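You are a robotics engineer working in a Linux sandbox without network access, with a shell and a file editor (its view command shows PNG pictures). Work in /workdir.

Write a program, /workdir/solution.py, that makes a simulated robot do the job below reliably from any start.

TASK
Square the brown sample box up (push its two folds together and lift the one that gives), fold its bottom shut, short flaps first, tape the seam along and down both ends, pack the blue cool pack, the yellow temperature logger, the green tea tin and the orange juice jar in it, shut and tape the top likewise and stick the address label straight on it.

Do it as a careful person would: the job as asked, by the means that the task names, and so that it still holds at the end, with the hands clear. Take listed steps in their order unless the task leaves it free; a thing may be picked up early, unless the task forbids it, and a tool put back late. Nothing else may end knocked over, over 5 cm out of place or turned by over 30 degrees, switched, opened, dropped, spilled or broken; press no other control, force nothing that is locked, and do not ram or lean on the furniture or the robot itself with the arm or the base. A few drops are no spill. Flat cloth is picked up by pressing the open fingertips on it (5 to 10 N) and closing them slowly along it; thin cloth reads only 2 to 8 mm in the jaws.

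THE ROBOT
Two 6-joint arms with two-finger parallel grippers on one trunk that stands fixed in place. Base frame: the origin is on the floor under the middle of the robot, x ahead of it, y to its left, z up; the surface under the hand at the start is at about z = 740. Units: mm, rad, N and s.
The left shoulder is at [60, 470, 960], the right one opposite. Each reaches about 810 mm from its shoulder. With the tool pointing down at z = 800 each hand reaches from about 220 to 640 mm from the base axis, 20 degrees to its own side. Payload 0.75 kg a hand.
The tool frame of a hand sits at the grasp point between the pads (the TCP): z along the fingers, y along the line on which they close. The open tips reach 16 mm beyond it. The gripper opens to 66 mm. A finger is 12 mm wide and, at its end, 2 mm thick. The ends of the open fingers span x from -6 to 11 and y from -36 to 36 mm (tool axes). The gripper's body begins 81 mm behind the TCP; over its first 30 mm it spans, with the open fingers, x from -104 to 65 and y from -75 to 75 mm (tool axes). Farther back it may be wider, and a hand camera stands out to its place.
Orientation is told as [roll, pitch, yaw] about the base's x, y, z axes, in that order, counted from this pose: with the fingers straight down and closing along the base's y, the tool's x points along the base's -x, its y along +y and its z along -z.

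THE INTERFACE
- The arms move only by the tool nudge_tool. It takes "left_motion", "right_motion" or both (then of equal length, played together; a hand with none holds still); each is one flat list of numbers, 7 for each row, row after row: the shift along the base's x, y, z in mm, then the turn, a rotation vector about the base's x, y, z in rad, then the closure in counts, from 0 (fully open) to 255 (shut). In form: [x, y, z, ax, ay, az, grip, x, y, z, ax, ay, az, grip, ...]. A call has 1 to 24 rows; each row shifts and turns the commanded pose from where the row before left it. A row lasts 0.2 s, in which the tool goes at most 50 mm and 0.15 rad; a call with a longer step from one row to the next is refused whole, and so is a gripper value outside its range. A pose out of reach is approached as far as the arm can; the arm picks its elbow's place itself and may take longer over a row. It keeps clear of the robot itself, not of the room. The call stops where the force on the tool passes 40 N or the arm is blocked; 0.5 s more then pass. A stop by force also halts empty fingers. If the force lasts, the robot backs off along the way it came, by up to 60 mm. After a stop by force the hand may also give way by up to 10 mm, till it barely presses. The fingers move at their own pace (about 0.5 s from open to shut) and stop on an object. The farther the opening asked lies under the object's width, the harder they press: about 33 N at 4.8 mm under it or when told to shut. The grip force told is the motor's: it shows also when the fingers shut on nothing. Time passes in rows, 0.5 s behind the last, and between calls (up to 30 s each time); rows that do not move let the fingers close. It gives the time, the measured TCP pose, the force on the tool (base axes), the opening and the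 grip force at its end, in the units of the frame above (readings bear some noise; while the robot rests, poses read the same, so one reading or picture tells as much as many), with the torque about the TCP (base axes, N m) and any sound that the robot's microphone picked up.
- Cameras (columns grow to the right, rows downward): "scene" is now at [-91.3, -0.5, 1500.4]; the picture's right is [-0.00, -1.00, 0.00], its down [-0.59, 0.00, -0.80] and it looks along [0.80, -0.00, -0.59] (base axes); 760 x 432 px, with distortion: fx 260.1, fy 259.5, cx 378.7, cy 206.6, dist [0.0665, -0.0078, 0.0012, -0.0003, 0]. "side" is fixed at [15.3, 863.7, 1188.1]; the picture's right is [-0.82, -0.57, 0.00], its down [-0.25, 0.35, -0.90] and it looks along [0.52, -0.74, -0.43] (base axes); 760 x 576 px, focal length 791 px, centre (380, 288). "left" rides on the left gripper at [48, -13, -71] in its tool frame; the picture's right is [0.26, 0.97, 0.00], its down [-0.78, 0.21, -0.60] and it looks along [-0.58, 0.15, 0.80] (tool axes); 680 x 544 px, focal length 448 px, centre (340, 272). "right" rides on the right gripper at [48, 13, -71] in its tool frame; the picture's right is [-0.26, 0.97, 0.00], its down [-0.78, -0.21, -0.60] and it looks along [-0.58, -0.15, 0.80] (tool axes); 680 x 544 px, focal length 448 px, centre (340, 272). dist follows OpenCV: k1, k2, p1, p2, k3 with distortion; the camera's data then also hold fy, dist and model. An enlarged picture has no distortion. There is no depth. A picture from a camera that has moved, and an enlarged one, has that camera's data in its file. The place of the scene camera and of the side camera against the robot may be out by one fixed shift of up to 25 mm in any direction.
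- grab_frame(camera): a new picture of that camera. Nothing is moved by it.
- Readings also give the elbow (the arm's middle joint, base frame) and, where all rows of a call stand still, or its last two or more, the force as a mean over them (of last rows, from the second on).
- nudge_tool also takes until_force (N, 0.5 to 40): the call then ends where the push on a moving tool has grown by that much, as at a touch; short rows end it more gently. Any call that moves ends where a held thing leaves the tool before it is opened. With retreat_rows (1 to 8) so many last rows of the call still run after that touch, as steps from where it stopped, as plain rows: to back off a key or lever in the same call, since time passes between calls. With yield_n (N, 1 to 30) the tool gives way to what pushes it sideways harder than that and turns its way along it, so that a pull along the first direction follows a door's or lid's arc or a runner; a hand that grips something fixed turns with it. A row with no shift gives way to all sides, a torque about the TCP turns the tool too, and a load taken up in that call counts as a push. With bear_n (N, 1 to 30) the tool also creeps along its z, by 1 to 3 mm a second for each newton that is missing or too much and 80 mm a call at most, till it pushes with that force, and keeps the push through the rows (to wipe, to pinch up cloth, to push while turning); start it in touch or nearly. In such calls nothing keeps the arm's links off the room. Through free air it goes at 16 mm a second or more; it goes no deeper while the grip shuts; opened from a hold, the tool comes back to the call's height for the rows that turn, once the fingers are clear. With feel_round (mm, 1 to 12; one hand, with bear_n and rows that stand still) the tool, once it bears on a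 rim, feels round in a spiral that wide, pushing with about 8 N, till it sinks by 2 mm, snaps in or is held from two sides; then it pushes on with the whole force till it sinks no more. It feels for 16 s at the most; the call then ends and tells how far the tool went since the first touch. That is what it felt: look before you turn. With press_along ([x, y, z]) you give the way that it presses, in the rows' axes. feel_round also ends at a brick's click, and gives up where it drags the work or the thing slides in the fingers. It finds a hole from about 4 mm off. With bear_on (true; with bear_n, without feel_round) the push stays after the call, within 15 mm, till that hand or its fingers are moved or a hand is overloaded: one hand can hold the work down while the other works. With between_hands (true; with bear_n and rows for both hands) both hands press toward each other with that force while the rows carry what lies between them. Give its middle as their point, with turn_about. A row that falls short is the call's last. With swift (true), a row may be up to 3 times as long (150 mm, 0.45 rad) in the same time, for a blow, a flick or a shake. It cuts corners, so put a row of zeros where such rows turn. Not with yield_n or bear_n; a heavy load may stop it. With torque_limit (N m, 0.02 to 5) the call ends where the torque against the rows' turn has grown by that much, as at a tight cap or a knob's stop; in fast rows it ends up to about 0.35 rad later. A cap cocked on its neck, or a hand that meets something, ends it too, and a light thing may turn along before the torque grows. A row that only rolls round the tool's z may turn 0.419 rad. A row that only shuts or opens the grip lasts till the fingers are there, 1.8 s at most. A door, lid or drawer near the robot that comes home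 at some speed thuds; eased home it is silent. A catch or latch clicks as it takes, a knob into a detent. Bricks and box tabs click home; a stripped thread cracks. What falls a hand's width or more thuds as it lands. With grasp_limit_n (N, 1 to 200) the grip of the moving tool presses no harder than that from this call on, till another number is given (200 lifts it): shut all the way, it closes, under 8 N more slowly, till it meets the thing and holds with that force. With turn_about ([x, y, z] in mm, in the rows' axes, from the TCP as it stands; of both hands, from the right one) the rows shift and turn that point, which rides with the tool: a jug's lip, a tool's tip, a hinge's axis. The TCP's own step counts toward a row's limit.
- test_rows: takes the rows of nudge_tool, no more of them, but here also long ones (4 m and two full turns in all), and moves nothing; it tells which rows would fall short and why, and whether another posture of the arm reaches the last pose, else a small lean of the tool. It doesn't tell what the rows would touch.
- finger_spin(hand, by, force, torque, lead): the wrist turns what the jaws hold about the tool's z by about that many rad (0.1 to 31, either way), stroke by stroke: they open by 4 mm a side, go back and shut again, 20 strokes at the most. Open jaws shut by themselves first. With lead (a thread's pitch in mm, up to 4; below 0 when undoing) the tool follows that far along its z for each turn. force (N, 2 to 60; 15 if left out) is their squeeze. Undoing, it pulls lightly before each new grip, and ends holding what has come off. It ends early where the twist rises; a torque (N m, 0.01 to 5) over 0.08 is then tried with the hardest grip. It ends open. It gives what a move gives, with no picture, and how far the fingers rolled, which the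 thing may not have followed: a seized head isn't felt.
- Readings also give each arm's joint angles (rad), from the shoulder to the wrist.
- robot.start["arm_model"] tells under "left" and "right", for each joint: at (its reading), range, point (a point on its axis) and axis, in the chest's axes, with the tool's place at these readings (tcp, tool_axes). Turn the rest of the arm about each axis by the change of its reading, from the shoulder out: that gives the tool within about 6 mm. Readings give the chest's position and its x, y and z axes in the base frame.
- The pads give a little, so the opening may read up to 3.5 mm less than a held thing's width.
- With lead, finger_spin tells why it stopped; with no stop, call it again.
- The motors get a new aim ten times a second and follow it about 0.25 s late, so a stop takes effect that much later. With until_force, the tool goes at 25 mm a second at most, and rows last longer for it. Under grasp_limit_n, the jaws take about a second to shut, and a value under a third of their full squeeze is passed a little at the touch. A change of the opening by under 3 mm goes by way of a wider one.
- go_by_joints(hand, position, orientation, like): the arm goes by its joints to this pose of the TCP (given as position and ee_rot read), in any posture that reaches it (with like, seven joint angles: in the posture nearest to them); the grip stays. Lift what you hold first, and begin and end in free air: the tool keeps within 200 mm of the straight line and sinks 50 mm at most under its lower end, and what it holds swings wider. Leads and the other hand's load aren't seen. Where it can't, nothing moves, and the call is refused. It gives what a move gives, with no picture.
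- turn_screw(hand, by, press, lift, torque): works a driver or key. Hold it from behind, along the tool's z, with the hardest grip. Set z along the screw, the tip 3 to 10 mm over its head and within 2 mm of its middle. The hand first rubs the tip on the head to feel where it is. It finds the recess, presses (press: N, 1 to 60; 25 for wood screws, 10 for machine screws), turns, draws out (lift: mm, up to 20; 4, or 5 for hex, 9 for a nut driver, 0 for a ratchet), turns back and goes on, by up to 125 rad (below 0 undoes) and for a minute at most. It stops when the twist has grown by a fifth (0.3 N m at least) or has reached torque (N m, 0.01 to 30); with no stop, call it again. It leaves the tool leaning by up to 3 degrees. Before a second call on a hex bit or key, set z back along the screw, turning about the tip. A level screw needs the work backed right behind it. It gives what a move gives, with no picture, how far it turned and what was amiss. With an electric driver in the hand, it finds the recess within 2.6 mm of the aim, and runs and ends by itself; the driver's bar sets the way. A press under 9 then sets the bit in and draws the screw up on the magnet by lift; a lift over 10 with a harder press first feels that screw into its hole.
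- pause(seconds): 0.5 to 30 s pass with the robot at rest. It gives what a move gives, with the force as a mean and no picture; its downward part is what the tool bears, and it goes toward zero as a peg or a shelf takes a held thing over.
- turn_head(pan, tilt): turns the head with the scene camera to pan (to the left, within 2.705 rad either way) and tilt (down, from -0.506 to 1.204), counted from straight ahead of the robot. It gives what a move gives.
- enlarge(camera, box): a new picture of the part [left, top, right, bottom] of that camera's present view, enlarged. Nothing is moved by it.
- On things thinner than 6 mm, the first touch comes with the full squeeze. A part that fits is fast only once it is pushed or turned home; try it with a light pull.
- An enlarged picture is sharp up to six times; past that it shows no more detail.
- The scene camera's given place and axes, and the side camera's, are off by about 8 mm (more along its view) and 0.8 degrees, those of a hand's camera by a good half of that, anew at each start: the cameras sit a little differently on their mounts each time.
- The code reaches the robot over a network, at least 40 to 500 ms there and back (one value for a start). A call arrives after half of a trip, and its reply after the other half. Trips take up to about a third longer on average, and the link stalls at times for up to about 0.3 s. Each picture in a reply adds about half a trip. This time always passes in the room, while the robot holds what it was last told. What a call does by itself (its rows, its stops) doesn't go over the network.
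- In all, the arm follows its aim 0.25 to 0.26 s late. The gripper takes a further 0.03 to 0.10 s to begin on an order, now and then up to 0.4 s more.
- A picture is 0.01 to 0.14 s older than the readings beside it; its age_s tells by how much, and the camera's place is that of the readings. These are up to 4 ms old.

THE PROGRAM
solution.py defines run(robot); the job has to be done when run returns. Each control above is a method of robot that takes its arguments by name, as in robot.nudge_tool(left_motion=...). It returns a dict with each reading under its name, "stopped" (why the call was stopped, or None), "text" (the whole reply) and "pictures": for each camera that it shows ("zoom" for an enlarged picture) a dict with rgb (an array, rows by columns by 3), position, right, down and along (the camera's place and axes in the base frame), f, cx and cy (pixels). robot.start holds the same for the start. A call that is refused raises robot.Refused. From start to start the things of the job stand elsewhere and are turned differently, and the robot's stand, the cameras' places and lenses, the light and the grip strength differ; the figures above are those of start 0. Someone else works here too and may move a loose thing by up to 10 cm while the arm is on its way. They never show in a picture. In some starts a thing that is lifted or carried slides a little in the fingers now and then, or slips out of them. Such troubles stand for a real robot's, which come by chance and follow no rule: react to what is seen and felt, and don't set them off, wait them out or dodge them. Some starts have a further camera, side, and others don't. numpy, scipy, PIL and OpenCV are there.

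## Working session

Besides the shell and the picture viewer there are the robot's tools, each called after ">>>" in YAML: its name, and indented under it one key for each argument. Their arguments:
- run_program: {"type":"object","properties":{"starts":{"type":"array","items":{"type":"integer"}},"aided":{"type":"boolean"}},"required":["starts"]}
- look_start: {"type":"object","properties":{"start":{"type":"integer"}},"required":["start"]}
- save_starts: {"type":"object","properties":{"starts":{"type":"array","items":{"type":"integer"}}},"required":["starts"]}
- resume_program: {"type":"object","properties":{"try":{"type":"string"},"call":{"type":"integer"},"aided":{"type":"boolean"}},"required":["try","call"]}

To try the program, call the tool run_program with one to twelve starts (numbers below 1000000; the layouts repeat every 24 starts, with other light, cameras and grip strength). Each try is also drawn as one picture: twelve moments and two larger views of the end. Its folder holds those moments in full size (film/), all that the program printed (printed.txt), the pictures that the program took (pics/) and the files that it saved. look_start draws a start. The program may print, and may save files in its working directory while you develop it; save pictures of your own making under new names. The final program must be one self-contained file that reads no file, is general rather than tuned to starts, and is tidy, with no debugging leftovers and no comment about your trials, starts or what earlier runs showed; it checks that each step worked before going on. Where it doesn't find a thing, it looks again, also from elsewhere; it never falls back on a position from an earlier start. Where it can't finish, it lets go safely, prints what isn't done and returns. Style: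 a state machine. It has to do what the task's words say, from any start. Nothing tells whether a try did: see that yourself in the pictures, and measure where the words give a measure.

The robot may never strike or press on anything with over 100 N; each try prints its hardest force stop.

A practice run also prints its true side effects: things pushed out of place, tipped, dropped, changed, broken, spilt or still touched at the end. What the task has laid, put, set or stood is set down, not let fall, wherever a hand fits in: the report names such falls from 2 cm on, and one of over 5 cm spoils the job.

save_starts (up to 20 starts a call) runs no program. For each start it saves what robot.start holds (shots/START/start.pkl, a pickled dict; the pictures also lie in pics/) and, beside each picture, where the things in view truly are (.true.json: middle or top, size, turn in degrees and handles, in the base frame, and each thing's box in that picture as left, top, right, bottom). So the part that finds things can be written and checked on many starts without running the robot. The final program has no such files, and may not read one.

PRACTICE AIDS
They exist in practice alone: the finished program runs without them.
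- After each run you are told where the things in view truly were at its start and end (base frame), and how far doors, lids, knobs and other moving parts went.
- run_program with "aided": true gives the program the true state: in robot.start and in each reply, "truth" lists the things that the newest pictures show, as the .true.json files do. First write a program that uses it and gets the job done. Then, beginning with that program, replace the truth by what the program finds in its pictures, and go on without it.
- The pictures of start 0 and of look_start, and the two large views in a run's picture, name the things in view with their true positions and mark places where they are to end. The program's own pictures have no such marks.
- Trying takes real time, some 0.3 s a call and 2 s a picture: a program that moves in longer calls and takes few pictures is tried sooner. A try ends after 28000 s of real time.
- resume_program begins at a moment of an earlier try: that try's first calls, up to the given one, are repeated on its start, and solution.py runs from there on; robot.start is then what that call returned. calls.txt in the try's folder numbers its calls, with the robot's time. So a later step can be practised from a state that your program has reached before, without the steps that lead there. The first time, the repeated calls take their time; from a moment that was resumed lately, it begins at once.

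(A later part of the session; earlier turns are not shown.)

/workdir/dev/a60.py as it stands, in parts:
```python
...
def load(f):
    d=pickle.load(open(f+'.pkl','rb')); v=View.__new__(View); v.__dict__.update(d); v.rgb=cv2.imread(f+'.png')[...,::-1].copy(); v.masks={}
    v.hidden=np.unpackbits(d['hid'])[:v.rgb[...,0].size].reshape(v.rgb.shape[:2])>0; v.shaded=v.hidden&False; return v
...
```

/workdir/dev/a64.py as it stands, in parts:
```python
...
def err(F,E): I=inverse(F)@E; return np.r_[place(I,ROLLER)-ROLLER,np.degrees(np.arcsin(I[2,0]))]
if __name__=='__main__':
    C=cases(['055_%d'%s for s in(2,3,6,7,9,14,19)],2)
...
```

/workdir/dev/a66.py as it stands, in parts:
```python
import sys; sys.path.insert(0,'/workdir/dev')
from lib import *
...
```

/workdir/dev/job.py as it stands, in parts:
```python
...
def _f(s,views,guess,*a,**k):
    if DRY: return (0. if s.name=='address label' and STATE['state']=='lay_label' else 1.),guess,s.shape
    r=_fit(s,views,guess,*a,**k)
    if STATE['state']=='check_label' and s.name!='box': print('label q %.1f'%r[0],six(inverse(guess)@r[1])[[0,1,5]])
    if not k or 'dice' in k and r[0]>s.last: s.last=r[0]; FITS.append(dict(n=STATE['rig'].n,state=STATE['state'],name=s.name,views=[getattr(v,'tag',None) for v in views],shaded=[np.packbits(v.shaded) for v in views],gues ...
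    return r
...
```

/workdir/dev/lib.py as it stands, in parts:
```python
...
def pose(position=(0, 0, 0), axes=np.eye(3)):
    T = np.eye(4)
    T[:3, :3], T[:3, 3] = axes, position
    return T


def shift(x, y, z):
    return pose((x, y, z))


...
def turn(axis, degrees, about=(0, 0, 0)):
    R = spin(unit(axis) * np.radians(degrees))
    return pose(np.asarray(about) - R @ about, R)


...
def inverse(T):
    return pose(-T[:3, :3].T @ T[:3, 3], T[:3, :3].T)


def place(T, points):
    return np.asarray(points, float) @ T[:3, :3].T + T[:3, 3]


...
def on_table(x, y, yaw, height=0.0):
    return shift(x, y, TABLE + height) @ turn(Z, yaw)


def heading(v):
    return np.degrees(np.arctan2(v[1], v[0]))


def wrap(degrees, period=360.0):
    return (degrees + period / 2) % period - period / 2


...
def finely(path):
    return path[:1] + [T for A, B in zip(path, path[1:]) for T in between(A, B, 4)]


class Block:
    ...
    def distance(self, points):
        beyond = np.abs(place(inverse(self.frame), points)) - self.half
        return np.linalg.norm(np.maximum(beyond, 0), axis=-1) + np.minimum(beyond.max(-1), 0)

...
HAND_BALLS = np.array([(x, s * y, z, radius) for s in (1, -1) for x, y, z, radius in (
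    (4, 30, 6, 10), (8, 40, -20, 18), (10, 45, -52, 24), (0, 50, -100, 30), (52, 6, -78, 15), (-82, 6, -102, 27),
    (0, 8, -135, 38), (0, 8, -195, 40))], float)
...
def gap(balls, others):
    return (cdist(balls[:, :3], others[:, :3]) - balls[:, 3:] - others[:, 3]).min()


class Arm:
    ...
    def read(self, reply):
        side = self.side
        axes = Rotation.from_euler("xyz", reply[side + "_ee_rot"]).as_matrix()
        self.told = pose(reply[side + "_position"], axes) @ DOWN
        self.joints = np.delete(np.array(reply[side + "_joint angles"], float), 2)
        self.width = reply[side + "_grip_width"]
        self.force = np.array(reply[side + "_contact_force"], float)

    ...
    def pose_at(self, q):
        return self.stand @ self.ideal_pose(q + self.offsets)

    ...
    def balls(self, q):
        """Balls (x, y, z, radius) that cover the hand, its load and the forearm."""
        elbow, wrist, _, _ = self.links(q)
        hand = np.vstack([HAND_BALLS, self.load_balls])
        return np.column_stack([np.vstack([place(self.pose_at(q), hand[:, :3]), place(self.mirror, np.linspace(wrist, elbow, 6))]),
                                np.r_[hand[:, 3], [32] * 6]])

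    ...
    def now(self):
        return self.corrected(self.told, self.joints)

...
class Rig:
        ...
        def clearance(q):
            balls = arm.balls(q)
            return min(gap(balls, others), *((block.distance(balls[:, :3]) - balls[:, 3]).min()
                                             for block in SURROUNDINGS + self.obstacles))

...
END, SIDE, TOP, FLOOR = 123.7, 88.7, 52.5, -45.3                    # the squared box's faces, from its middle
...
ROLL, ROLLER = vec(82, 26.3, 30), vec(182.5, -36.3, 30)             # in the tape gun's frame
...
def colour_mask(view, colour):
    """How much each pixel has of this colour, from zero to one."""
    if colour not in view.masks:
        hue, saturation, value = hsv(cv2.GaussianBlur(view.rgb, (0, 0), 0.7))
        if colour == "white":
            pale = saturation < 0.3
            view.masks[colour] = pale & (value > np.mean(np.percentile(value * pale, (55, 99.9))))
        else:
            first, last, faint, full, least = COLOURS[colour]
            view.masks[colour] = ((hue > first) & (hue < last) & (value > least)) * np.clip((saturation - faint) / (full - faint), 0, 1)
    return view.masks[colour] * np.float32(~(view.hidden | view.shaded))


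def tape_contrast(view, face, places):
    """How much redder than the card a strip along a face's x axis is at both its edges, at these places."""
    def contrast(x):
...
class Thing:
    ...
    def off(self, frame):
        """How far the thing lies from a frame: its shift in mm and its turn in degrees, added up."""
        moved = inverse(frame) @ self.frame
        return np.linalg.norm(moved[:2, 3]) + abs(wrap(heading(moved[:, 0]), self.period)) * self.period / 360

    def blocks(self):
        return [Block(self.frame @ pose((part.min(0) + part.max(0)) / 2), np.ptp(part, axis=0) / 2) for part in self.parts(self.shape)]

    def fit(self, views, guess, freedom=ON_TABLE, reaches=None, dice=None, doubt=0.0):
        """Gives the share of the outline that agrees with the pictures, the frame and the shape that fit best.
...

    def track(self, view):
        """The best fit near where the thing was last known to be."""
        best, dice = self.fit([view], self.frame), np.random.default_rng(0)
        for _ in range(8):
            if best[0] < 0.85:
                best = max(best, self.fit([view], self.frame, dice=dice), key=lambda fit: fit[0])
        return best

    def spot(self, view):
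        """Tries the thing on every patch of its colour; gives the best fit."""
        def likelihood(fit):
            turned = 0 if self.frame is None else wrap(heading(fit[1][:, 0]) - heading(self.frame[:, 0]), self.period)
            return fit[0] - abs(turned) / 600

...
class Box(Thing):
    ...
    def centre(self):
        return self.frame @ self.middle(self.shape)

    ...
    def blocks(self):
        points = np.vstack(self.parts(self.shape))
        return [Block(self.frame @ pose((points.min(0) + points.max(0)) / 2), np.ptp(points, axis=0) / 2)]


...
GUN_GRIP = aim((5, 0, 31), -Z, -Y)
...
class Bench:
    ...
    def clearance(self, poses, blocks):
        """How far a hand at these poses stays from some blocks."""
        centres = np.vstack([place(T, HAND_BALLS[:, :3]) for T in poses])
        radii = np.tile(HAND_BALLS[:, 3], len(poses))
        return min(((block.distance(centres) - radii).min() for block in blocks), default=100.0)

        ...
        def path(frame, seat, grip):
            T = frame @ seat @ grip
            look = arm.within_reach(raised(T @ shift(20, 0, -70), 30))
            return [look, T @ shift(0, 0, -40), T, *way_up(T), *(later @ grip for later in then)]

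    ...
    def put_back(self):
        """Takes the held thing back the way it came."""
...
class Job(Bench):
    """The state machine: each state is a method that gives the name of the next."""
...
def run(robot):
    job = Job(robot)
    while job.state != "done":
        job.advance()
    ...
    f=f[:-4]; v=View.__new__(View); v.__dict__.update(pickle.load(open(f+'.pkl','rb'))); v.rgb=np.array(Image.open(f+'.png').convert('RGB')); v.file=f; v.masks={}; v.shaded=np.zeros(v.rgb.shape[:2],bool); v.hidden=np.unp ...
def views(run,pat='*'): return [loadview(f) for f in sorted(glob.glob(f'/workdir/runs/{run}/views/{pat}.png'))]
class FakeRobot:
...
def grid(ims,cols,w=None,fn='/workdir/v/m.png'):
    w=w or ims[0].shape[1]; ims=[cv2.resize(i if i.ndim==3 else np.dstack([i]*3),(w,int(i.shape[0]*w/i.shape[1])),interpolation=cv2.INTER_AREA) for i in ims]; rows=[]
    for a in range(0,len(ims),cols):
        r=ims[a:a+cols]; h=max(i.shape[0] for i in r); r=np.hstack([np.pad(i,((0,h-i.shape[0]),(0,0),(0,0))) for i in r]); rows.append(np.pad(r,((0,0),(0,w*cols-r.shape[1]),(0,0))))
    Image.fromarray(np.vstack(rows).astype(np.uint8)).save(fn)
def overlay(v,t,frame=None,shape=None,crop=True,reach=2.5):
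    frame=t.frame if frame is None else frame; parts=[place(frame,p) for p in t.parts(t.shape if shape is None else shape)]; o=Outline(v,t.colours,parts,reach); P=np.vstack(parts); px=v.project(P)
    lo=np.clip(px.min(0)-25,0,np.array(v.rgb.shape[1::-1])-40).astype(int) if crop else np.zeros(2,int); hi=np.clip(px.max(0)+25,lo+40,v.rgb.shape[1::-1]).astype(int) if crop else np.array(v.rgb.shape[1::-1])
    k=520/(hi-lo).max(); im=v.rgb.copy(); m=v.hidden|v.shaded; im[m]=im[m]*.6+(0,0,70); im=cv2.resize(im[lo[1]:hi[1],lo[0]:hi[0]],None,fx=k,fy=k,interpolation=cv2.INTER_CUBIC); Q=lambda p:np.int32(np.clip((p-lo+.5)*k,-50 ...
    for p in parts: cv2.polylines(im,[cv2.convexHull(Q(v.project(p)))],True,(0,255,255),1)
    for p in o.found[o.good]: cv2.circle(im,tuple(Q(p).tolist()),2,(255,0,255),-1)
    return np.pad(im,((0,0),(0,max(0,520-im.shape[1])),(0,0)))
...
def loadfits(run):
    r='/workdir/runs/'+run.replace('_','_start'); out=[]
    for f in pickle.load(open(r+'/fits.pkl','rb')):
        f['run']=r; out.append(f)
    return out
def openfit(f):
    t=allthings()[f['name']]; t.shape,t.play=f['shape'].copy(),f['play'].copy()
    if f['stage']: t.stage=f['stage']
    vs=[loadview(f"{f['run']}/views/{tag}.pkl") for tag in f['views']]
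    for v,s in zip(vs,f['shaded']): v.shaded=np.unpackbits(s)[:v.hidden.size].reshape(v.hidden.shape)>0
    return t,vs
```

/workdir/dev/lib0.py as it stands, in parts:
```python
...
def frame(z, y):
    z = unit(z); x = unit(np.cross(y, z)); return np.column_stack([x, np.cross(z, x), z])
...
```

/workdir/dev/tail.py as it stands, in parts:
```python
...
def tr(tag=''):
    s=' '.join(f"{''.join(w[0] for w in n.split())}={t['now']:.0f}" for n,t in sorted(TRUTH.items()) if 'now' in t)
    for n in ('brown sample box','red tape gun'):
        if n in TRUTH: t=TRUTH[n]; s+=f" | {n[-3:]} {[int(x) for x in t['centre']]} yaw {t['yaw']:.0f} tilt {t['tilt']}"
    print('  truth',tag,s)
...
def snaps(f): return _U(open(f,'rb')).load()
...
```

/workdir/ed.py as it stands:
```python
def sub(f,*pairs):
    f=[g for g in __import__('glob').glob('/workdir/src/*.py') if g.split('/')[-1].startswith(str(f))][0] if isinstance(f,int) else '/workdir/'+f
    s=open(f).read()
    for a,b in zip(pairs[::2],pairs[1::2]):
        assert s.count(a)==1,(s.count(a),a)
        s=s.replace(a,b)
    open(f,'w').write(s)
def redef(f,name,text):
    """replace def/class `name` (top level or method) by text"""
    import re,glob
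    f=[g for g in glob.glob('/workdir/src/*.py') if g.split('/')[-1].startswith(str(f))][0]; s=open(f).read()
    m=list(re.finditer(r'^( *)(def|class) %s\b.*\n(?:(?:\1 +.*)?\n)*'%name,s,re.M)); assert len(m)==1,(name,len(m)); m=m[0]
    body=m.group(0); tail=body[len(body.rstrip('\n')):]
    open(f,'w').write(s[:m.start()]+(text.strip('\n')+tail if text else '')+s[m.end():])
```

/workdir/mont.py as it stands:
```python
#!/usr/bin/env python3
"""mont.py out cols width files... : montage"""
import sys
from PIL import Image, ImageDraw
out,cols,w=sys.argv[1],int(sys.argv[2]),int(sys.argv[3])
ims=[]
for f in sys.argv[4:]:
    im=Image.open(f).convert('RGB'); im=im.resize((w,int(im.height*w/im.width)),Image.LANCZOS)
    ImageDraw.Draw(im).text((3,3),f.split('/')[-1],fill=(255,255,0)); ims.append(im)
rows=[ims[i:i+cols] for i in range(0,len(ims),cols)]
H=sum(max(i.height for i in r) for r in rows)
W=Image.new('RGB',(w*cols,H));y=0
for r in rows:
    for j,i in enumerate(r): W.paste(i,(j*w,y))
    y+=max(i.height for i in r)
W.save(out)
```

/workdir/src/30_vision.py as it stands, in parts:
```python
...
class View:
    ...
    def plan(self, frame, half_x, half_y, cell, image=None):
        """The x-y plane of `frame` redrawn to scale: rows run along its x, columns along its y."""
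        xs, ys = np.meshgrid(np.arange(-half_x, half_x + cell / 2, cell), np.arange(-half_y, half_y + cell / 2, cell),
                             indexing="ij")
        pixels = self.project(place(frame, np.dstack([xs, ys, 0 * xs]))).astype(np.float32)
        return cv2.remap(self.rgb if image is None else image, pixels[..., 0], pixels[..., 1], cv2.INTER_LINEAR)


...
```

View /workdir/v/m.png

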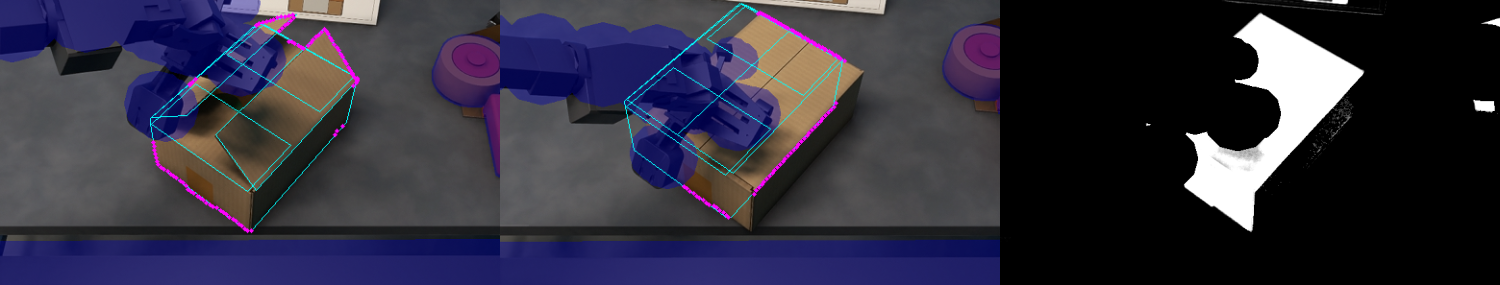

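```bash
cd /workdir && cat > dev/a67.py <<'E'
import sys; sys.path.insert(0,'/workdir/dev')
from lib import *
def boxcases(runs):
    out=[]
    for r in [r for a in runs for r in sorted(glob.glob('/workdir/runs/'+(a.replace('_','_start') if '_' in a else a+'_*')))]:
        r=r.split('/')[-1].replace('start',''); fs=[f for f in loadfits(r) if f['name']=='box' and f['gauge'] is not None]
        for n in sorted({f['n'] for f in fs}):
            g=[f for f in fs if f['n']==n]
            if len(g)>9: continue
            f=dict(g[0]); f['r']=max((x['r'] for x in g),key=lambda r:r[0]); T=pickle.load(open(f"{f['run']}/views/{f['views'][0]}.pkl",'rb'))['truth']
            if f['stage']=='lying' or 'inside' not in T: continue
            x=T['inside']; F=f['gauge']@on_table(*(x.get('centre') or x['top'])[:2],x['yaw']+90); out.append((r,n,f,F))
    return out
def berr(F,E): I=inverse(E)@F; return np.r_[I[:2,3],wrap(heading(I[:,0]),180)]
if __name__=='__main__':
    C=boxcases(['051','055']); by={}
    for r,n,f,F in C: by.setdefault(r,[]).append((f['r'][0],np.linalg.norm(berr(F,f['r'][1])[:2]),n,f))
    ims=[]
    for r,L in by.items():
        print(r,len(L),'q %.2f %.2f'%(min(x[0] for x in L),np.median([x[0] for x in L])),'err %.1f'%np.median([x[1] for x in L]),[(x[2],round(x[1])) for x in L if x[1]>8])
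        x=min(L,key=lambda x:x[0])
        if x[0]<.7 and r not in('051_2','051_6','051_7'): t,vs=openfit(x[3]); ims.append(overlay(vs[0],t,*x[3]['r'][1:])[:400]); cv2.putText(ims[-1],f'{r}:{x[2]}',(4,20),0,.8,(255,255,0),2)
    grid(ims,4,340)
E
python3 dev/a67.py
```

```text
051_0 35 q 0.74 0.91 err 1.8 []
051_1 32 q 0.68 0.89 err 1.2 []
051_2 17 q 0.55 0.69 err 2.6 []
051_4 35 q 0.76 0.89 err 1.7 []
051_5 35 q 0.66 0.92 err 1.7 []
051_6 35 q 0.70 0.93 err 1.3 []
051_7 32 q 0.72 0.89 err 1.8 []
055_14 16 q 0.67 0.77 err 2.6 []
055_19 21 q 0.55 0.64 err 4.6 [(142, 8), (178, 10), (214, 9), (281, 9), (317, 10), (407, 10)]
055_2 43 q 0.56 0.70 err 2.0 [(602, 34), (679, 36)]
055_3 15 q 0.78 0.88 err 3.7 []
055_6 42 q 0.78 0.93 err 1.3 []
055_7 35 q 0.70 0.88 err 1.9 []
055_9 40 q 0.75 0.88 err 2.0 []
```

View /workdir/v/m.png

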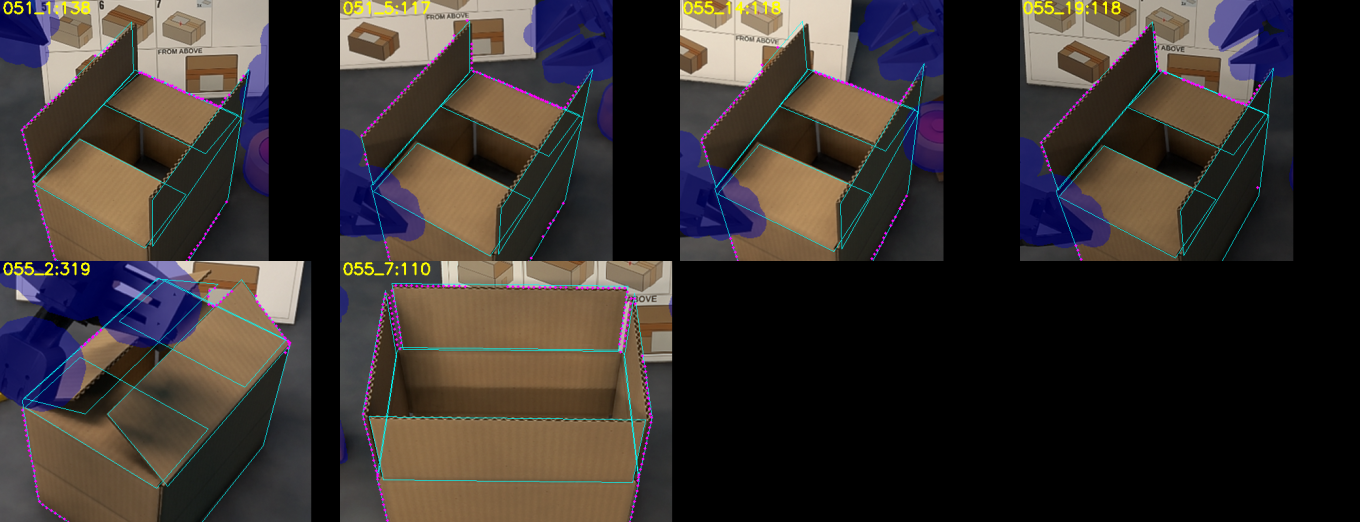

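```bash
cd /workdir && sed -n '/^def white_balance/,/^def [a-z_]*mask/p' src/30_vision.py | head -24; cat > dev/a68.py <<'E'
from a67 import *
np.set_printoptions(precision=2)
C=boxcases(['051_0','051_1','051_4','051_5','050_8','055']); seen=set()
for r,n,f,F in C:
    if f['state']!='hold_shut' or (r,f['stage']) in seen or f['stage']=='top' and r!='055_2': continue
    seen.add((r,f['stage'])); t,(v,)=openfit(f); t.frame=F@turn(Z,180*(F[0,0]<0))
    w=v.plan(t.centre@shift(-SIDE,0,0)@turn(Y,90),35,100,2).reshape(-1,3); tb=v.plan(t.frame@shift(-SIDE-25,-70,0),12,40,2).reshape(-1,3); t2=v.plan(t.frame@shift(SIDE+120,0,0),12,60,2).reshape(-1,3)
    print(r,'wall',np.median(w,0),'noise %.1f'%np.std(w[:,1]*1.-w[:,2]),'table',np.median(tb,0),np.median(t2,0))
E
cd dev; python3 a68.py | ../f
```

```text
def white_balance(rgb):
    """The gains that make the table and the robot grey."""
    _, saturation, value = hsv(rgb)
    grey = np.median([(70, 70, 70), *rgb[(saturation < 0.3) & (value > 0.12) & (value < 0.6)][::20]], axis=0)
    return grey.mean() / grey


def warmth(rgb):
    """High on card, low on the table and on the fingers."""
    smooth = cv2.GaussianBlur(rgb.astype(np.float32), (0, 0), 0.8)
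    return smooth[..., 0] - 0.6 * smooth[..., 2]


def card_mask(rgb):
051_0 wall [58 52 40] noise 0.8 table [43 45 46] [54 52 50]
051_1 wall [40 36 29] noise 1.0 table [36 36 38] [43 41 41]
051_4 wall [49 46 37] noise 0.8 table [45 46 47] [46 45 44]
051_5 wall [42 39 31] noise 0.8 table [34 35 36] [43 41 40]
050_8 wall [46 41 33] noise 0.7 table [37 37 38] [36 35 35]
055_14 wall [39 39 32] noise 1.0 table [38 39 40] [47 46 45]
055_19 wall [29 27 23] noise 0.8 table [28 28 29] [38 37 36]
055_2 wall [30 32 28] noise 1.0 table [45 45 47] [43 42 42]
055_2 wall [26 28 24] noise 0.9 table [54 53 54] [39 38 39]
055_3 wall [47 42 34] noise 0.9 table [39 40 40] [48 47 46]
055_6 wall [56 49 37] noise 0.7 table [47 48 48] [46 45 42]
055_7 wall [70 58 42] noise 0.9 table [46 46 46] [59 56 53]
055_9 wall [60 55 44] noise 0.7 table [62 61 61] [151 125 94]
```

```bash
cd /workdir && python3 - <<'E'
from ed import *
sub(50,'''/ (full - faint), 0, 1)
''','''/ (full - faint), 0, 1)
        if colour == "card":        # in deep shade it is only a little less blue than the table
            red, green, blue = cv2.GaussianBlur(np.float32(view.rgb) + 1, (0, 0), 1.6).transpose(2, 0, 1)
            shaded = (value > 0.07) & (value < 0.24) & (saturation < 0.36) & (red > 0.85 * green)
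            view.masks[colour] = np.maximum(view.masks[colour], shaded * np.clip((green / blue - 1.07) / 0.09, 0, 1))
''')
redef(50,'track','''
    def track(self, view):
        """The best fit near where the thing was last known to be; one that shifts it has to be clearly better."""
        def likelihood(fit):
            return fit[0] - np.interp(self.off(fit[1]), (10, 30), (0, 0.1))

        dice = np.random.default_rng(0)
        best = max((self.fit([view], self.frame, reaches=self.reaches[first:]) for first in (0, -3)), key=likelihood)
        for _ in range(8):
            if best[0] < 0.85:
                best = max(best, self.fit([view], self.frame, dice=dice), key=likelihood)
        return best
''')
sub('dev/job.py',"if not k or 'dice' in k and r[0]>s.last:","if not k or k.get('reaches')==s.reaches or ('dice' in k or k.get('reaches')==s.reaches[-3:]) and r[0]>s.last:")
E
./b dev/job.py; cat > dev/a69.py <<'E'
from a67 import *
from multiprocessing import Pool
def job(a):
    L=[]
    for r,n,f,F in boxcases([a]):
        t,(v,)=openfit(f); t.frame=f['guess']; q,E,_=t.track(v); e=berr(F,E); L.append((q,np.linalg.norm(e[:2]),n,e,f['state'],f['stage']))
    return ' '.join(map(str,(a,len(L),'q %.2f %.2f'%(min(x[0] for x in L),np.median([x[0] for x in L])),'err %.1f'%np.median([x[1] for x in L]),[(x[2],round(x[1])) for x in L if x[1]>7],*[x[3].round() for x,y in zip(L,L[1:]+[[0]*6]) if x[4]=='hold_shut' and y[4]!='hold_shut'])))
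print('\n'.join(Pool(2).map(job,['051_0','051_1','051_4','051_5']+['055_%d'%s for s in(2,3,6,7,9,14,19)])))
E
cd dev; OMP_NUM_THREADS=1 python3 a69.py | ../f
```

```text
051_0 35 q 0.85 0.93 err 1.6 [] [-1 -3 -0] [-1 -1 -1]
051_1 32 q 0.79 0.88 err 0.9 [] [-2 -0 -1] [-1 -0 -0]
051_4 35 q 0.77 0.90 err 2.1 [] [-2 -3 1] [-1 -2 1]
051_5 35 q 0.82 0.91 err 2.3 [] [-1 -4 0] [-1 -2 -0]
055_2 43 q 0.63 0.81 err 1.8 [] [-5 -1 0] [-4 -2 -0] [-2 -1 -1] [-3 0 0] [-3 -0 -0]
055_3 15 q 0.81 0.91 err 3.6 [] [-3 -2 1] [-1 -4 0] [-4 -4 0]
055_6 42 q 0.73 0.92 err 1.6 [(83, 8), (85, 8)] [-1 -3 0] [-2 -2 1] [-0 -2 0]
055_7 35 q 0.78 0.88 err 2.7 [] [1 -1 0] [1 0 0]
055_9 40 q 0.75 0.89 err 2.1 [] [-2 -3 1] [-3 -3 0] [-1 -1 -1]
055_14 16 q 0.72 0.80 err 2.4 [] [-3 -1 -1] [-5 -1 -0] [-6 -0 -0]
055_19 21 q 0.63 0.71 err 4.9 [(178, 8), (281, 8), (317, 9), (407, 9)] [-6 -2 1] [-7 -5 2] [-6 -6 3]
```

```bash
cd /workdir && cat > dev/a70.py <<'E'
from a67 import *
ims=[]
for r,n,f,F in boxcases(['055_19','055_14']):
    if (r,n) in(('055_19',317),('055_14',354)):
        t,(v,)=openfit(f); t.frame=f['guess']; q,E,s=t.track(v); print(q,berr(F,E),s); ims+=[overlay(v,t,E,s),overlay(v,t,F,s)]
        if r=='055_19': v.rgb=np.dstack([np.uint8(255*colour_mask(v,'card'))]*3); m=overlay(v,t,E,s)
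grid(ims+[m],5,320)
E
cd dev; python3 a70.py; grep gauge ../runs/055_*/notes.txt | ../f
```

```text
0.635593220338983 [-6.8 -5.5  1.7] [90. 90. 90. 90. 90.]
0.8032786885245902 [-6.4 -0.4 -0.4] [90. 90. 90. 90. 90.]
../runs/055_start14/notes.txt:gauge [3.8 -0.9 0 0 0 0]
../runs/055_start19/notes.txt:gauge [-3.8 3.3 0 0 0 -0.2]
../runs/055_start2/notes.txt:gauge [-0.3 2.9 0 0 0 -0.7]
../runs/055_start3/notes.txt:gauge [-3.4 3.4 0 0 0 0.1]
../runs/055_start6/notes.txt:gauge [-0.7 -3 0 0 0 0.6]
../runs/055_start7/notes.txt:gauge [2.3 -2.5 0 0 0 -0.1]
../runs/055_start9/notes.txt:gauge [-6.7 2.4 0 0 0 -0.2]
```

View /workdir/v/m.png

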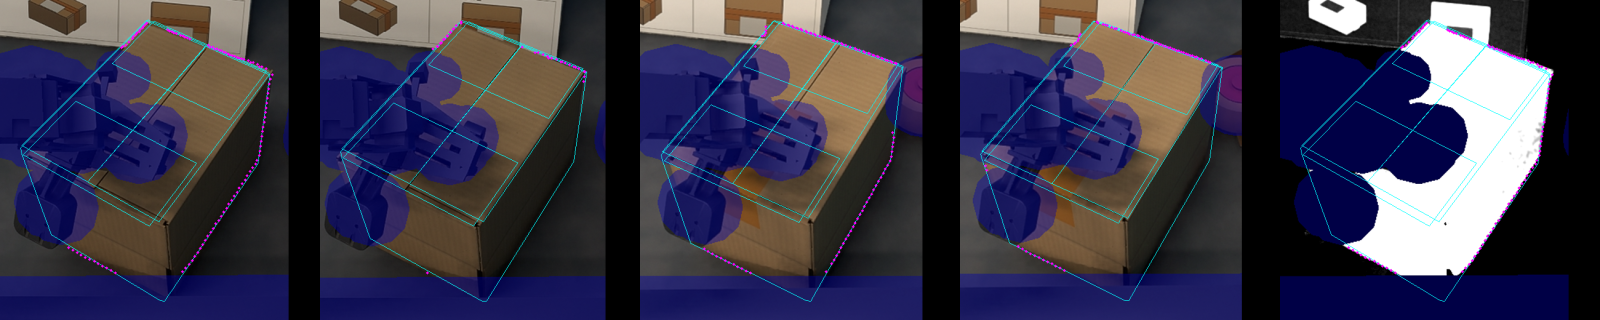

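```bash
cd /workdir && cat > mv <<'E'
#!/usr/bin/env python3
# mv run... : when things that are not held moved (truth), with the state
import sys,pickle,glob,re,numpy as np
for r in [r for a in sys.argv[1:] for r in sorted(glob.glob('/workdir/runs/'+(a.replace('_','_start') if '_' in a else a+'_*')))]:
    st=[(int(n),s) for s,n in re.findall(r'== (\w+) \w+ call (\d+)',open(r+'/notes.txt').read())]; last={}; out=[]; packed=0
    for n,name,k,rep,pics in pickle.load(open(r+'/log.pkl','rb')):
        s=[s for m,s in st if m<n][-1:] or ['?']
        for t in rep.get('truth',[]):
            w=t['name'].split()[-1]
            if 'sample box' in t['name']: continue
            c=np.array(t.get('centre') or t['top']); l=last.get(w); last[w]=c
            if l is not None and np.linalg.norm((c-l)[:2])>5 and abs(c[2]-l[2])<6 and c[2]<818 and (abs(l[1])>135 or w in('gun','feeder')): out.append(f'{n} {s[0]} {w} {(c-l)[:2].astype(int).tolist()}')
    print(r.split('/')[-1].replace('start',''),'; '.join(out[:9]))
E
chmod +x mv; ./mv 055 051; python3 - <<'E'
import pickle,numpy as np
np.set_printoptions(precision=2,suppress=True,linewidth=200)
for r,ns in (('055_start19',(154,156)),('055_start2',(639,640,691,693)),('055_start3',(63,64)),('055_start7',(83,84))):
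  for n,name,k,rep,pics in pickle.load(open(f'runs/{r}/log.pkl','rb')):
    if n in ns:
        h='left' if n<100 else 'right'
        print(r,n,rep[h+'_position'],np.delete(rep[h+'_joint angles'],2),rep[h+'_contact_force'],rep['text'].split('\n')[-1][95:330] if rep['stopped'] else '')
        if rep['stopped']: print(np.reshape(k[h+'_motion'],(-1,7))[:5,:3].round().tolist())
E
```

```text
055_14 
055_19 
055_2 
055_3 198 check_gun label [18, -1]; 198 check_gun feeder [18, -4]; 345 return_gun label [20, -7]; 345 return_gun feeder [20, -8]
055_6 339 pack logger [-47, 73]
055_7 345 pack jar [-3, 6]; 346 pack jar [-25, 53]; 347 pack jar [-10, 23]
055_9 
051_0 
051_1 
051_2 
051_4 265 pack logger [40, -65]
051_5 
051_6 257 pack logger [-47, 73]
051_7 
055_start19 154 [610.0, -88.9, 1085.8] [ 0.41  0.6   1.28 -1.23 -0.76  1.7 ] [2.0, 1.1, -1.5] 
055_start19 156 [604.7, -94.0, 1067.6] [ 0.4   0.59  1.33 -1.24 -0.77  1.52] [-7.3, -3.0, -5.0] 
[[-4.0, -7.0, 49.0], [-7.0, -9.0, 48.0], [-14.0, -1.0, 2.0], [-12.0, -1.0, -15.0], [-13.0, -1.0, -15.0]]
055_start2 639 [208.2, 209.1, 886.1] [ 1.59  1.07  0.88  1.62 -0.94 -2.71] [-2.1, 16.0, -9.8] 
055_start2 640 [226.6, 177.4, 883.1] [ 1.54  0.91  1.23  1.42 -0.82 -2.18] [-1.4, -9.2, -1.3] 
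[[1.0, -8.0, 15.0], [9.0, -11.0, 12.0], [9.0, -11.0, 12.0], [9.0, -11.0, 12.0], [9.0, -11.0, 12.0]]
055_start2 691 [667.3, -207.7, 1001.8] [ 0.21  0.7   1.41 -1.03 -0.86  1.39] [0.3, -0.8, -2.0] 
055_start2 693 [668.2, -227.9, 1006.3] [ 0.16  0.68  1.4  -1.13 -0.89  1.31] [-6.5, -1.8, -4.2] 
[[1.0, -4.0, 49.0], [-3.0, -5.0, 49.0], [-9.0, -13.0, 4.0], [-8.0, -13.0, -10.0], [-9.0, -13.0, -10.0]]
055_start3 63 [330.4, 267.3, 760.7] [ 0.41  0.39  2.35 -1.95 -0.43  0.94] [-15.6, 11.7, 25.9] 
055_start3 64 [332.1, 267.0, 761.0] [ 0.41  0.39  2.35 -1.96 -0.43  0.94] [1.3, 1.0, 3.0] from after the stop); the commanded pose is now the measured one
[[0.0, -3.0, 2.0], [0.0, -3.0, 2.0], [0.0, -3.0, 2.0], [0.0, -3.0, 2.0], [0.0, -2.0, 1.0]]
055_start7 83 [375.1, 146.7, 926.2] [ 0.36  0.56  2.07  1.8   1.46 -1.08] [0.1, 1.4, 9.3] 
055_start7 84 [382.2, 151.5, 923.1] [ 0.34  0.6   2.05  1.82  1.51 -1.14] [1.8, 2.6, 3.4] from after the stop); the commanded pose is now the measured one
[[4.0, -1.0, -10.0], [0.0, 0.0, -13.0], [0.0, 0.0, -13.0]]
```

```bash
cd /workdir && ls runs/055_start7/pics | wc -l; ls runs/055_start7/pics | sed -n 1,12p | tr '\n' ' '; sed -n 83,86p runs/055_start7/calls.txt | cut -c1-200; ./tw 055_7 80 86 box | cut -c1-20,70-; ./lg 055_7 82 85 | ./f
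```

```text
216
000_left.json 000_left.png 000_right.json 000_right.png 000_scene.json 000_scene.png 000_side.json 000_side.png 004_scene.json 004_scene.png 005_zoom.json 005_zoom.png 83 174.5 s nudge_tool
84 176.1 s nudge_tool
85 179.2 s nudge_tool
86 182.3 s nudge_tool
80 nudge 169 bw=115  
81 nudge 171 bw=95 l
82 nudge 172 bw=86 l
83 nudge 174 bw=76 l 
84 nudge 176 bw=75 l 
85 nudge 179 bw=88 l
86 nudge 182 bw=88 l
82 172 l tip [368 102 930.7] off [-3.4 -6 12.3] r[-1.1 -0.8 -1] F[-1.3 1.9 10.2] w23 q4 1.36 | r tip [378.5 -135.2 926.8] off [2.4 4.1 11.1] r[1.1 -1.
83 174 l tip [375.6 129.6 926.8] off [-0.4 -4.1 10.5] r[-1.1 -0.8 -0.4] F[0.1 1.4 9.3] w22 q4 1.46 | r tip [373.8 -108.4 922.4] off [-2.2 5.3 6.1] r[0
84 176 l tip [382.8 134.4 924.3] off [0.1 0.1 0.3] r[-0 0 0] F[1.8 2.6 3.4] w19 q4 1.51 | r tip [380.2 -105.4 923.1] off [-0.2 0 0.6] r[0.1 0.1 -0] F[
85 179 l tip [382.7 133.8 923.3] off [-0.1 -0.4 -0.7] r[0.4 -0.1 0.2] F[1.1 -0.5 -1.1] w17 q4 1.51 | r tip [377.2 -106.1 1034.8] off [-3.2 -0.7 -6.2] 
```

```bash
cd /workdir && ls runs/055_start7/views | grep png | sed -n '/^00[789]/p' | tr '\n' ' '; python3 mont.py v/m.png 3 500 runs/055_start7/views/0076_head.png runs/055_start7/pics/000_side.png runs/055_start19/pics/000_scene.png; sed -n '/^== stand_up/,/^== fold_short/p' runs/055_start7/notes.txt | cut -c1-150 | head -12
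```

```text
0073_head.png 0076_head.png 0090_head.png 0093_head.png == stand_up lying call 74 t 157 cpu 11
  76 see box q 0.66  [369.2 -69.7] 3.4 [91.8  0.   0.   0.   0. ] br[-86.7  -2.4  -1.9] ba[86.3  2.7 -1.2] le[  0.3 121.9  -1.7] ri[   0.3 -121.6   -1
    79 press l 8N off [2.2 3.  1.2] F [-7.9 19.5  5. ] r 8N off [ 1.5 -2.5 -1.2] F [ -5.2 -17.2   5.1]
  ! 84 ['stopped in row 3 (left hand): the force on the tool passed its limit at 42 N (the readings are from after the stop); the commanded pose is no
  T 84 stand_up stopped in row 3 (left hand): the force on the tool passed its limit at 42 N (the readings are from after the stop); the commanded pos
== check_stance lying call 88 t 188 cpu 12
== stand_up lying call 91 t 192 cpu 14
  93 see box q 0.73  [357.7 -29.4] 4.0 [91.8  0.   0.   0.   0. ] br[-86.7  -1.7  -1.6] ba[86.3  3.3 -2. ] le[  0.3 122.7  -1.7] ri[   0.3 -121.    -2
    96 press l 9N off [2.5 2.7 0.3] F [-6.1 20.5  5.1] r 9N off [ 2.7 -3.  -0.5] F [ -5.5 -20.    4.6]
    102 press l 0N off [2.8 1.3 0.2] F [-2.8  4.5  3.4] r 0N off [0.1 1.2 1.3] F [-2.8 -4.5  1.7]
== check_stance bottom call 104 t 218 cpu 15
== fold_short_flaps bottom call 107 t 225 cpu 16
```

```bash
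cd /workdir && python3 mont.py v/m.png 3 500 runs/055_start7/views/0076_head.png runs/055_start7/views/0090_head.png runs/055_start19/pics/000_scene.png; python3 - <<'E'
import pickle,numpy as np
for n,name,k,rep,pics in pickle.load(open(f'runs/055_start7/log.pkl','rb')):
    if 79<=n<=86 or 96<=n<=101:
        T={t['name'].replace('brown sample box ',''):t for t in rep['truth']}
        print(n,[(k[:6],[int(x) for x in T[k]['centre']],T[k].get('tilt')) for k in('brown sample box','left wall') if k in T],T['left wall']['now'])
E
```

```text
79 [('brown ', [371, -65, 742], 0), ('left w', [364, 58, 829], None)] 91.3
80 [('brown ', [357, -42, 801], 17), ('left w', [357, 62, 857], None)] 65.4
81 [('brown ', [361, -23, 742], 0), ('left w', [347, 91, 829], None)] 85.2
82 [('brown ', [361, -23, 742], 0), ('left w', [346, 103, 828], None)] 93.5
83 [('brown ', [357, -25, 742], 0), ('left w', [346, 116, 826], None)] 103.8
84 [('brown ', [357, -25, 744], 2), ('left w', [350, 118, 827], None)] 105.1
85 [('brown ', [357, -25, 742], 0), ('left w', [348, 99, 829], None)] 91.7
86 [('brown ', [357, -25, 742], 0), ('left w', [348, 99, 829], None)] 91.7
96 [('brown ', [360, -25, 742], 0), ('left w', [350, 98, 829], None)] 91.3
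97 [('brown ', [360, -24, 829], 0), ('left w', [350, 98, 917], None)] 90.9
98 [('brown ', [321, -13, 840], 30), ('left w', [358, 111, 917], None)] 90.4
99 [('brown ', [295, -1, 872], 60), ('left w', [366, 124, 917], None)] 90.4
100 [('brown ', [289, 13, 915], 90), ('left w', [376, 136, 916], None)] 90.4
101 [('brown ', [288, 15, 877], 90), ('left w', [375, 137, 877], None)] 90.3
```

View /workdir/v/m.png

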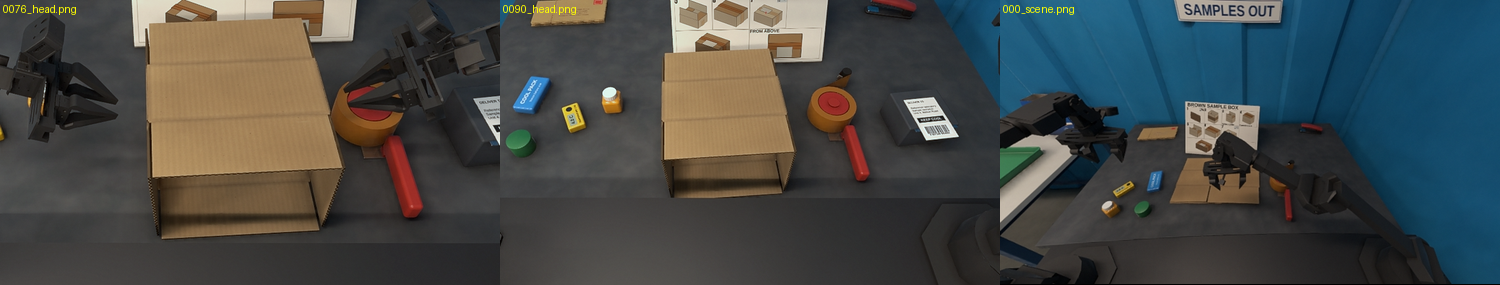

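```bash
cd /workdir && python3 - <<'E'
import pickle,numpy as np,glob
np.set_printoptions(precision=2,suppress=True,linewidth=200)
for r in sorted(glob.glob('runs/05[015]_*')):
  for n,name,k,rep,pics in pickle.load(open(f'{r}/log.pkl','rb')):
    if name!='nudge_tool': continue
    for h in('left','right'):
        if h+'_motion' not in k: continue
        w=np.reshape(k[h+'_motion'],(-1,7)); b=bool(rep['stopped']) and 'blocked' in rep['stopped'] and h in rep['stopped']
        if len(w)>5 and w[0,2]>40 and w[1,2]>40 and w[3,2]<0 or b and np.abs(w[:,:3]).max()>35: print(r[5:],n,h,rep['stopped'][:18] if b else 'ok',w[:7,2].round().astype(int),np.linalg.norm(w[:7,3:6],axis=1))
E
cat > dev/a71.py <<'E'
import sys; sys.path.insert(0,'/workdir/dev')
import lib
from lib import *
class U(pickle.Unpickler):
    def persistent_load(s,n): return getattr(lib,n)
def snap(r,n):
    d=[d for d in U(open('/workdir/runs/%s/snaps.pkl'%r.replace('_','_start'),'rb')).load() if d['n']<=n][-1]; job=Job(FakeRobot()); job.rig.__dict__.update(d['rig'])
    for a,x in zip(job.arms,d['arms']): a.__dict__.update(x)
    job.__dict__.update(d['state'])
    if job.held: job.held.arm=getattr(job,job.held.arm)
    return job
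if __name__=='__main__':
    np.set_printoptions(precision=2)
    job=snap('055_19',155); a=job.right
    def play(tr,*x,**k):
        for q in tr[a][:10]: print(q,a.pose_at(q)[:3,3].round(),round(gap(a.balls(q),job.left.balls(job.left.joints))))
        sys.exit()
    job.rig.play=play; print(a.aim_joints,a.joints,a.load_balls.round().tolist()); job.put_back()
E
python3 dev/a71.py
```

```text
050_start4 321 left ok [ 42  40 -46 -34 -28 -24 -20] [0.09 0.08 0.14 0.14 0.13 0.13 0.13]
050_start5 120 left ok [41 40 40 -1 14 13 12] [0.11 0.1  0.1  0.14 0.13 0.13 0.13]
050_start8 327 left ok [ 47  40 -45 -35 -27 -22 -18] [0.1  0.09 0.15 0.15 0.14 0.13 0.13]
051_start4 319 left ok [ 41  40 -46 -33 -27 -24 -20] [0.09 0.08 0.15 0.14 0.13 0.13 0.13]
051_start6 308 left ok [ 47  40 -46 -30 -26 -22 -18] [0.09 0.08 0.15 0.13 0.13 0.13 0.13]
051_start6 436 right ok [ 41  40   8 -41 -12 -12 -11] [0.08 0.08 0.09 0.15 0.13 0.13 0.13]
051_start7 340 left ok [ 45  40 -25 -23 -22 -20 -14] [0.09 0.09 0.14 0.14 0.14 0.14 0.13]
055_start19 156 right stopped in row 5 ( [ 49  48   2 -15 -15 -15 -15] [0.07 0.08 0.1  0.13 0.13 0.13 0.13]
055_start19 192 right stopped in row 6 ( [ 49  48   2 -15 -15 -15 -15] [0.08 0.08 0.1  0.13 0.13 0.13 0.13]
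055_start19 295 right stopped in row 5 ( [ 49  48   2 -15 -15 -15 -15] [0.07 0.08 0.11 0.13 0.13 0.13 0.13]
055_start19 331 right ok [ 49  48   2 -15 -15 -15 -15] [0.07 0.08 0.11 0.13 0.13 0.13 0.13]
055_start19 421 right ok [ 49  48   2 -15 -15 -15 -15] [0.07 0.08 0.11 0.13 0.13 0.13 0.13]
055_start2 252 right ok [ 49  48 -14 -16 -16 -16 -16] [0.08 0.08 0.12 0.13 0.13 0.13 0.13]
055_start2 295 right ok [ 41  40 -13 -10 -10 -10 -10] [0.07 0.07 0.13 0.13 0.13 0.13 0.13]
055_start2 643 right stopped in row 5 ( [41 41 40 35  0  7  7] [0.07 0.07 0.07 0.06 0.1  0.1  0.1 ]
055_start2 693 right stopped in row 6 ( [ 49  49   4 -10 -10 -10 -10] [0.08 0.08 0.12 0.14 0.13 0.13 0.13]
055_start2 696 right stopped in row 5 ( [ 39  39  -8 -18 -18 -18 -18] [0.06 0.06 0.11 0.13 0.13 0.13 0.13]
055_start3 180 right ok [ 49  48  -2 -16 -16 -16 -16] [0.08 0.08 0.11 0.13 0.13 0.13 0.13]
055_start3 197 right ok [ 49  48   0 -16 -16 -16 -16] [0.08 0.08 0.11 0.13 0.13 0.13 0.13]
055_start3 281 right ok [ 49  48   1 -16 -16 -16 -16] [0.07 0.08 0.11 0.13 0.13 0.13 0.13]
055_start3 299 right ok [ 49  48   0 -16 -16 -16 -16] [0.08 0.08 0.11 0.13 0.13 0.13 0.13]
055_start3 388 right ok [ 49  48  -1 -17 -17 -17 -17] [0.07 0.07 0.12 0.14 0.14 0.14 0.14]
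055_start6 388 left ok [ 42  40 -46 -29 -26 -22 -18] [0.09 0.08 0.15 0.13 0.13 0.13 0.13]
055_start7 345 left ok [ 46  41 -27 -23 -21 -20 -14] [0.1  0.09 0.14 0.14 0.14 0.14 0.13]
[ 0.41  0.61  1.29 -1.22 -0.76  1.7 ] [ 0.41  0.6   1.28 -1.23 -0.76  1.7 ] [[77.0, -26.0, -24.0, 37.0], [77.0, -26.0, 26.0, 37.0], [77.0, -26.0, 1.0, 54.0], [-51.0, 0.0, 2.0, 62.0], [163.0, 36.0, 2.0, 35.0]]
[ 0.4   0.57  1.26 -1.24 -0.76  1.72] [ 626. -106. 1115.] 198
[ 0.4   0.52  1.23 -1.27 -0.76  1.74] [ 622. -112. 1156.] 200
[ 0.4   0.48  1.28 -1.25 -0.77  1.62] [ 612. -114. 1159.] 205
[ 0.4   0.45  1.37 -1.22 -0.79  1.43] [ 598. -115. 1145.] 213
[ 0.41  0.41  1.47 -1.18 -0.8   1.24] [ 584. -117. 1131.] 216
[ 0.42  0.38  1.56 -1.15 -0.81  1.05] [ 569. -119. 1117.] 223
[ 0.42  0.35  1.65 -1.12 -0.83  0.86] [ 554. -123. 1103.] 232
[ 0.43  0.31  1.74 -1.08 -0.84  0.67] [ 537. -127. 1089.] 228
[ 0.44  0.28  1.83 -1.05 -0.86  0.48] [ 520. -131. 1076.] 208
[ 0.44  0.25  1.92 -1.01 -0.87  0.29] [ 503. -137. 1062.] 190
```

```bash
cd /workdir && cat > dev/a72.py <<'E'
from a71 import *
job=snap('055_3',196); a=job.right; B=job.label.blocks()
for n,name,k,rep,pics in pickle.load(open('/workdir/runs/055_start3/log.pkl','rb')):
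    if n in(197,198,199,344,345): a.read(rep); print(n,a.now[:3,3],'roll %.0f'%np.degrees(np.arcsin(a.now[2,1])),round(job.clearance([a.now],B)),rep['right_contact_force'])
def way(T,steps):
    level = pose(T[:3, 3]) @ turn(Z, heading(T[:, 0])); grip = turn(X, np.degrees(np.arcsin(T[2, 1]))) @ inverse(level) @ T
    return [level @ shift(0, aside, height) @ turn(Z, yaw) @ turn(X, roll) @ turn(Z, -dip) @ grip for roll, dip, yaw, aside, height in steps]
W=[((30, 0, 0, 0, 13), (58, 18, -3, 15, 66), (73, 18, -22, 15, 150)),((30,0,0,0,13),(54,22,-3,15,74),(60,22,-8,15,120),(73,18,-22,15,165))]
for s in range(24):
    T={t['name']:t for f in glob.glob(f'/workdir/shots/{s}/pics/*.true.json') for t in json.load(open(f))['things']}
    if 'red tape gun' not in T or 'address label' not in T: continue
    x=T['red tape gun']; G=on_table(*x['centre'][:2],x['yaw'])@shift(-44,-15.6,0); x=T['address label']; job.label.frame=on_table(*x['centre'][:2],x['yaw']+90); B=job.label.blocks(); r=[]
    for w in W:
        P=finely([G@GUN_GRIP]+way(G@GUN_GRIP,w)); c=[job.clearance([p],B) for p in P]; i=np.argmin(c); d=B[0].distance(place(P[i],HAND_BALLS[:,:3]))-HAND_BALLS[:,3]; r+=[round(min(c)),'roll %.0f ball %d'%(np.degrees(np.arcsin(P[i][2,1])),d.argmin())]
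    if r[0]<25: print(s,*r)
for w in W: print([(place(p@inverse(GUN_GRIP),[ROLLER+(0,-12,-28),ROLL+(0,-54,-28),(-108,-10,15)])[:,2]-740).round().tolist() for p in way(G@GUN_GRIP,w)])
E
cd dev; python3 a72.py
```

```text
197 [ 378.8 -234.3  914.9] roll -65 57 [1.3, -0.1, -1.2]
198 [ 374.7 -240.7  788.4] roll -31 -4 [-28.0, 0.2, 14.8]
199 [ 384.2 -246.8  771.1] roll -12 0 [-7.0, -2.7, 2.9]
344 [ 382.4 -238.8  911.1] roll -66 51 [0.4, 0.1, -1.3]
345 [ 373.7 -244.3  783.6] roll -31 -8 [-22.4, -0.6, 7.9]
1 5 roll -37 ball 3 5 roll -30 ball 3
3 -12 roll -30 ball 2 -12 roll -30 ball 2
5 16 roll -30 ball 3 16 roll -30 ball 3
6 15 roll -49 ball 3 19 roll -30 ball 3
7 7 roll -37 ball 3 7 roll -30 ball 3
10 10 roll -37 ball 3 10 roll -30 ball 3
13 4 roll -49 ball 3 5 roll -30 ball 3
14 23 roll -54 ball 3 31 roll -36 ball 3
18 1 roll -30 ball 3 1 roll -30 ball 3
23 14 roll -30 ball 3 14 roll -30 ball 3
[[-5.0, 5.0, 25.0], [-4.0, 39.0, 110.0], [76.0, 125.0, 201.0]]
[[-5.0, 5.0, 25.0], [-2.0, 44.0, 122.0], [40.0, 89.0, 172.0], [91.0, 140.0, 216.0]]
```

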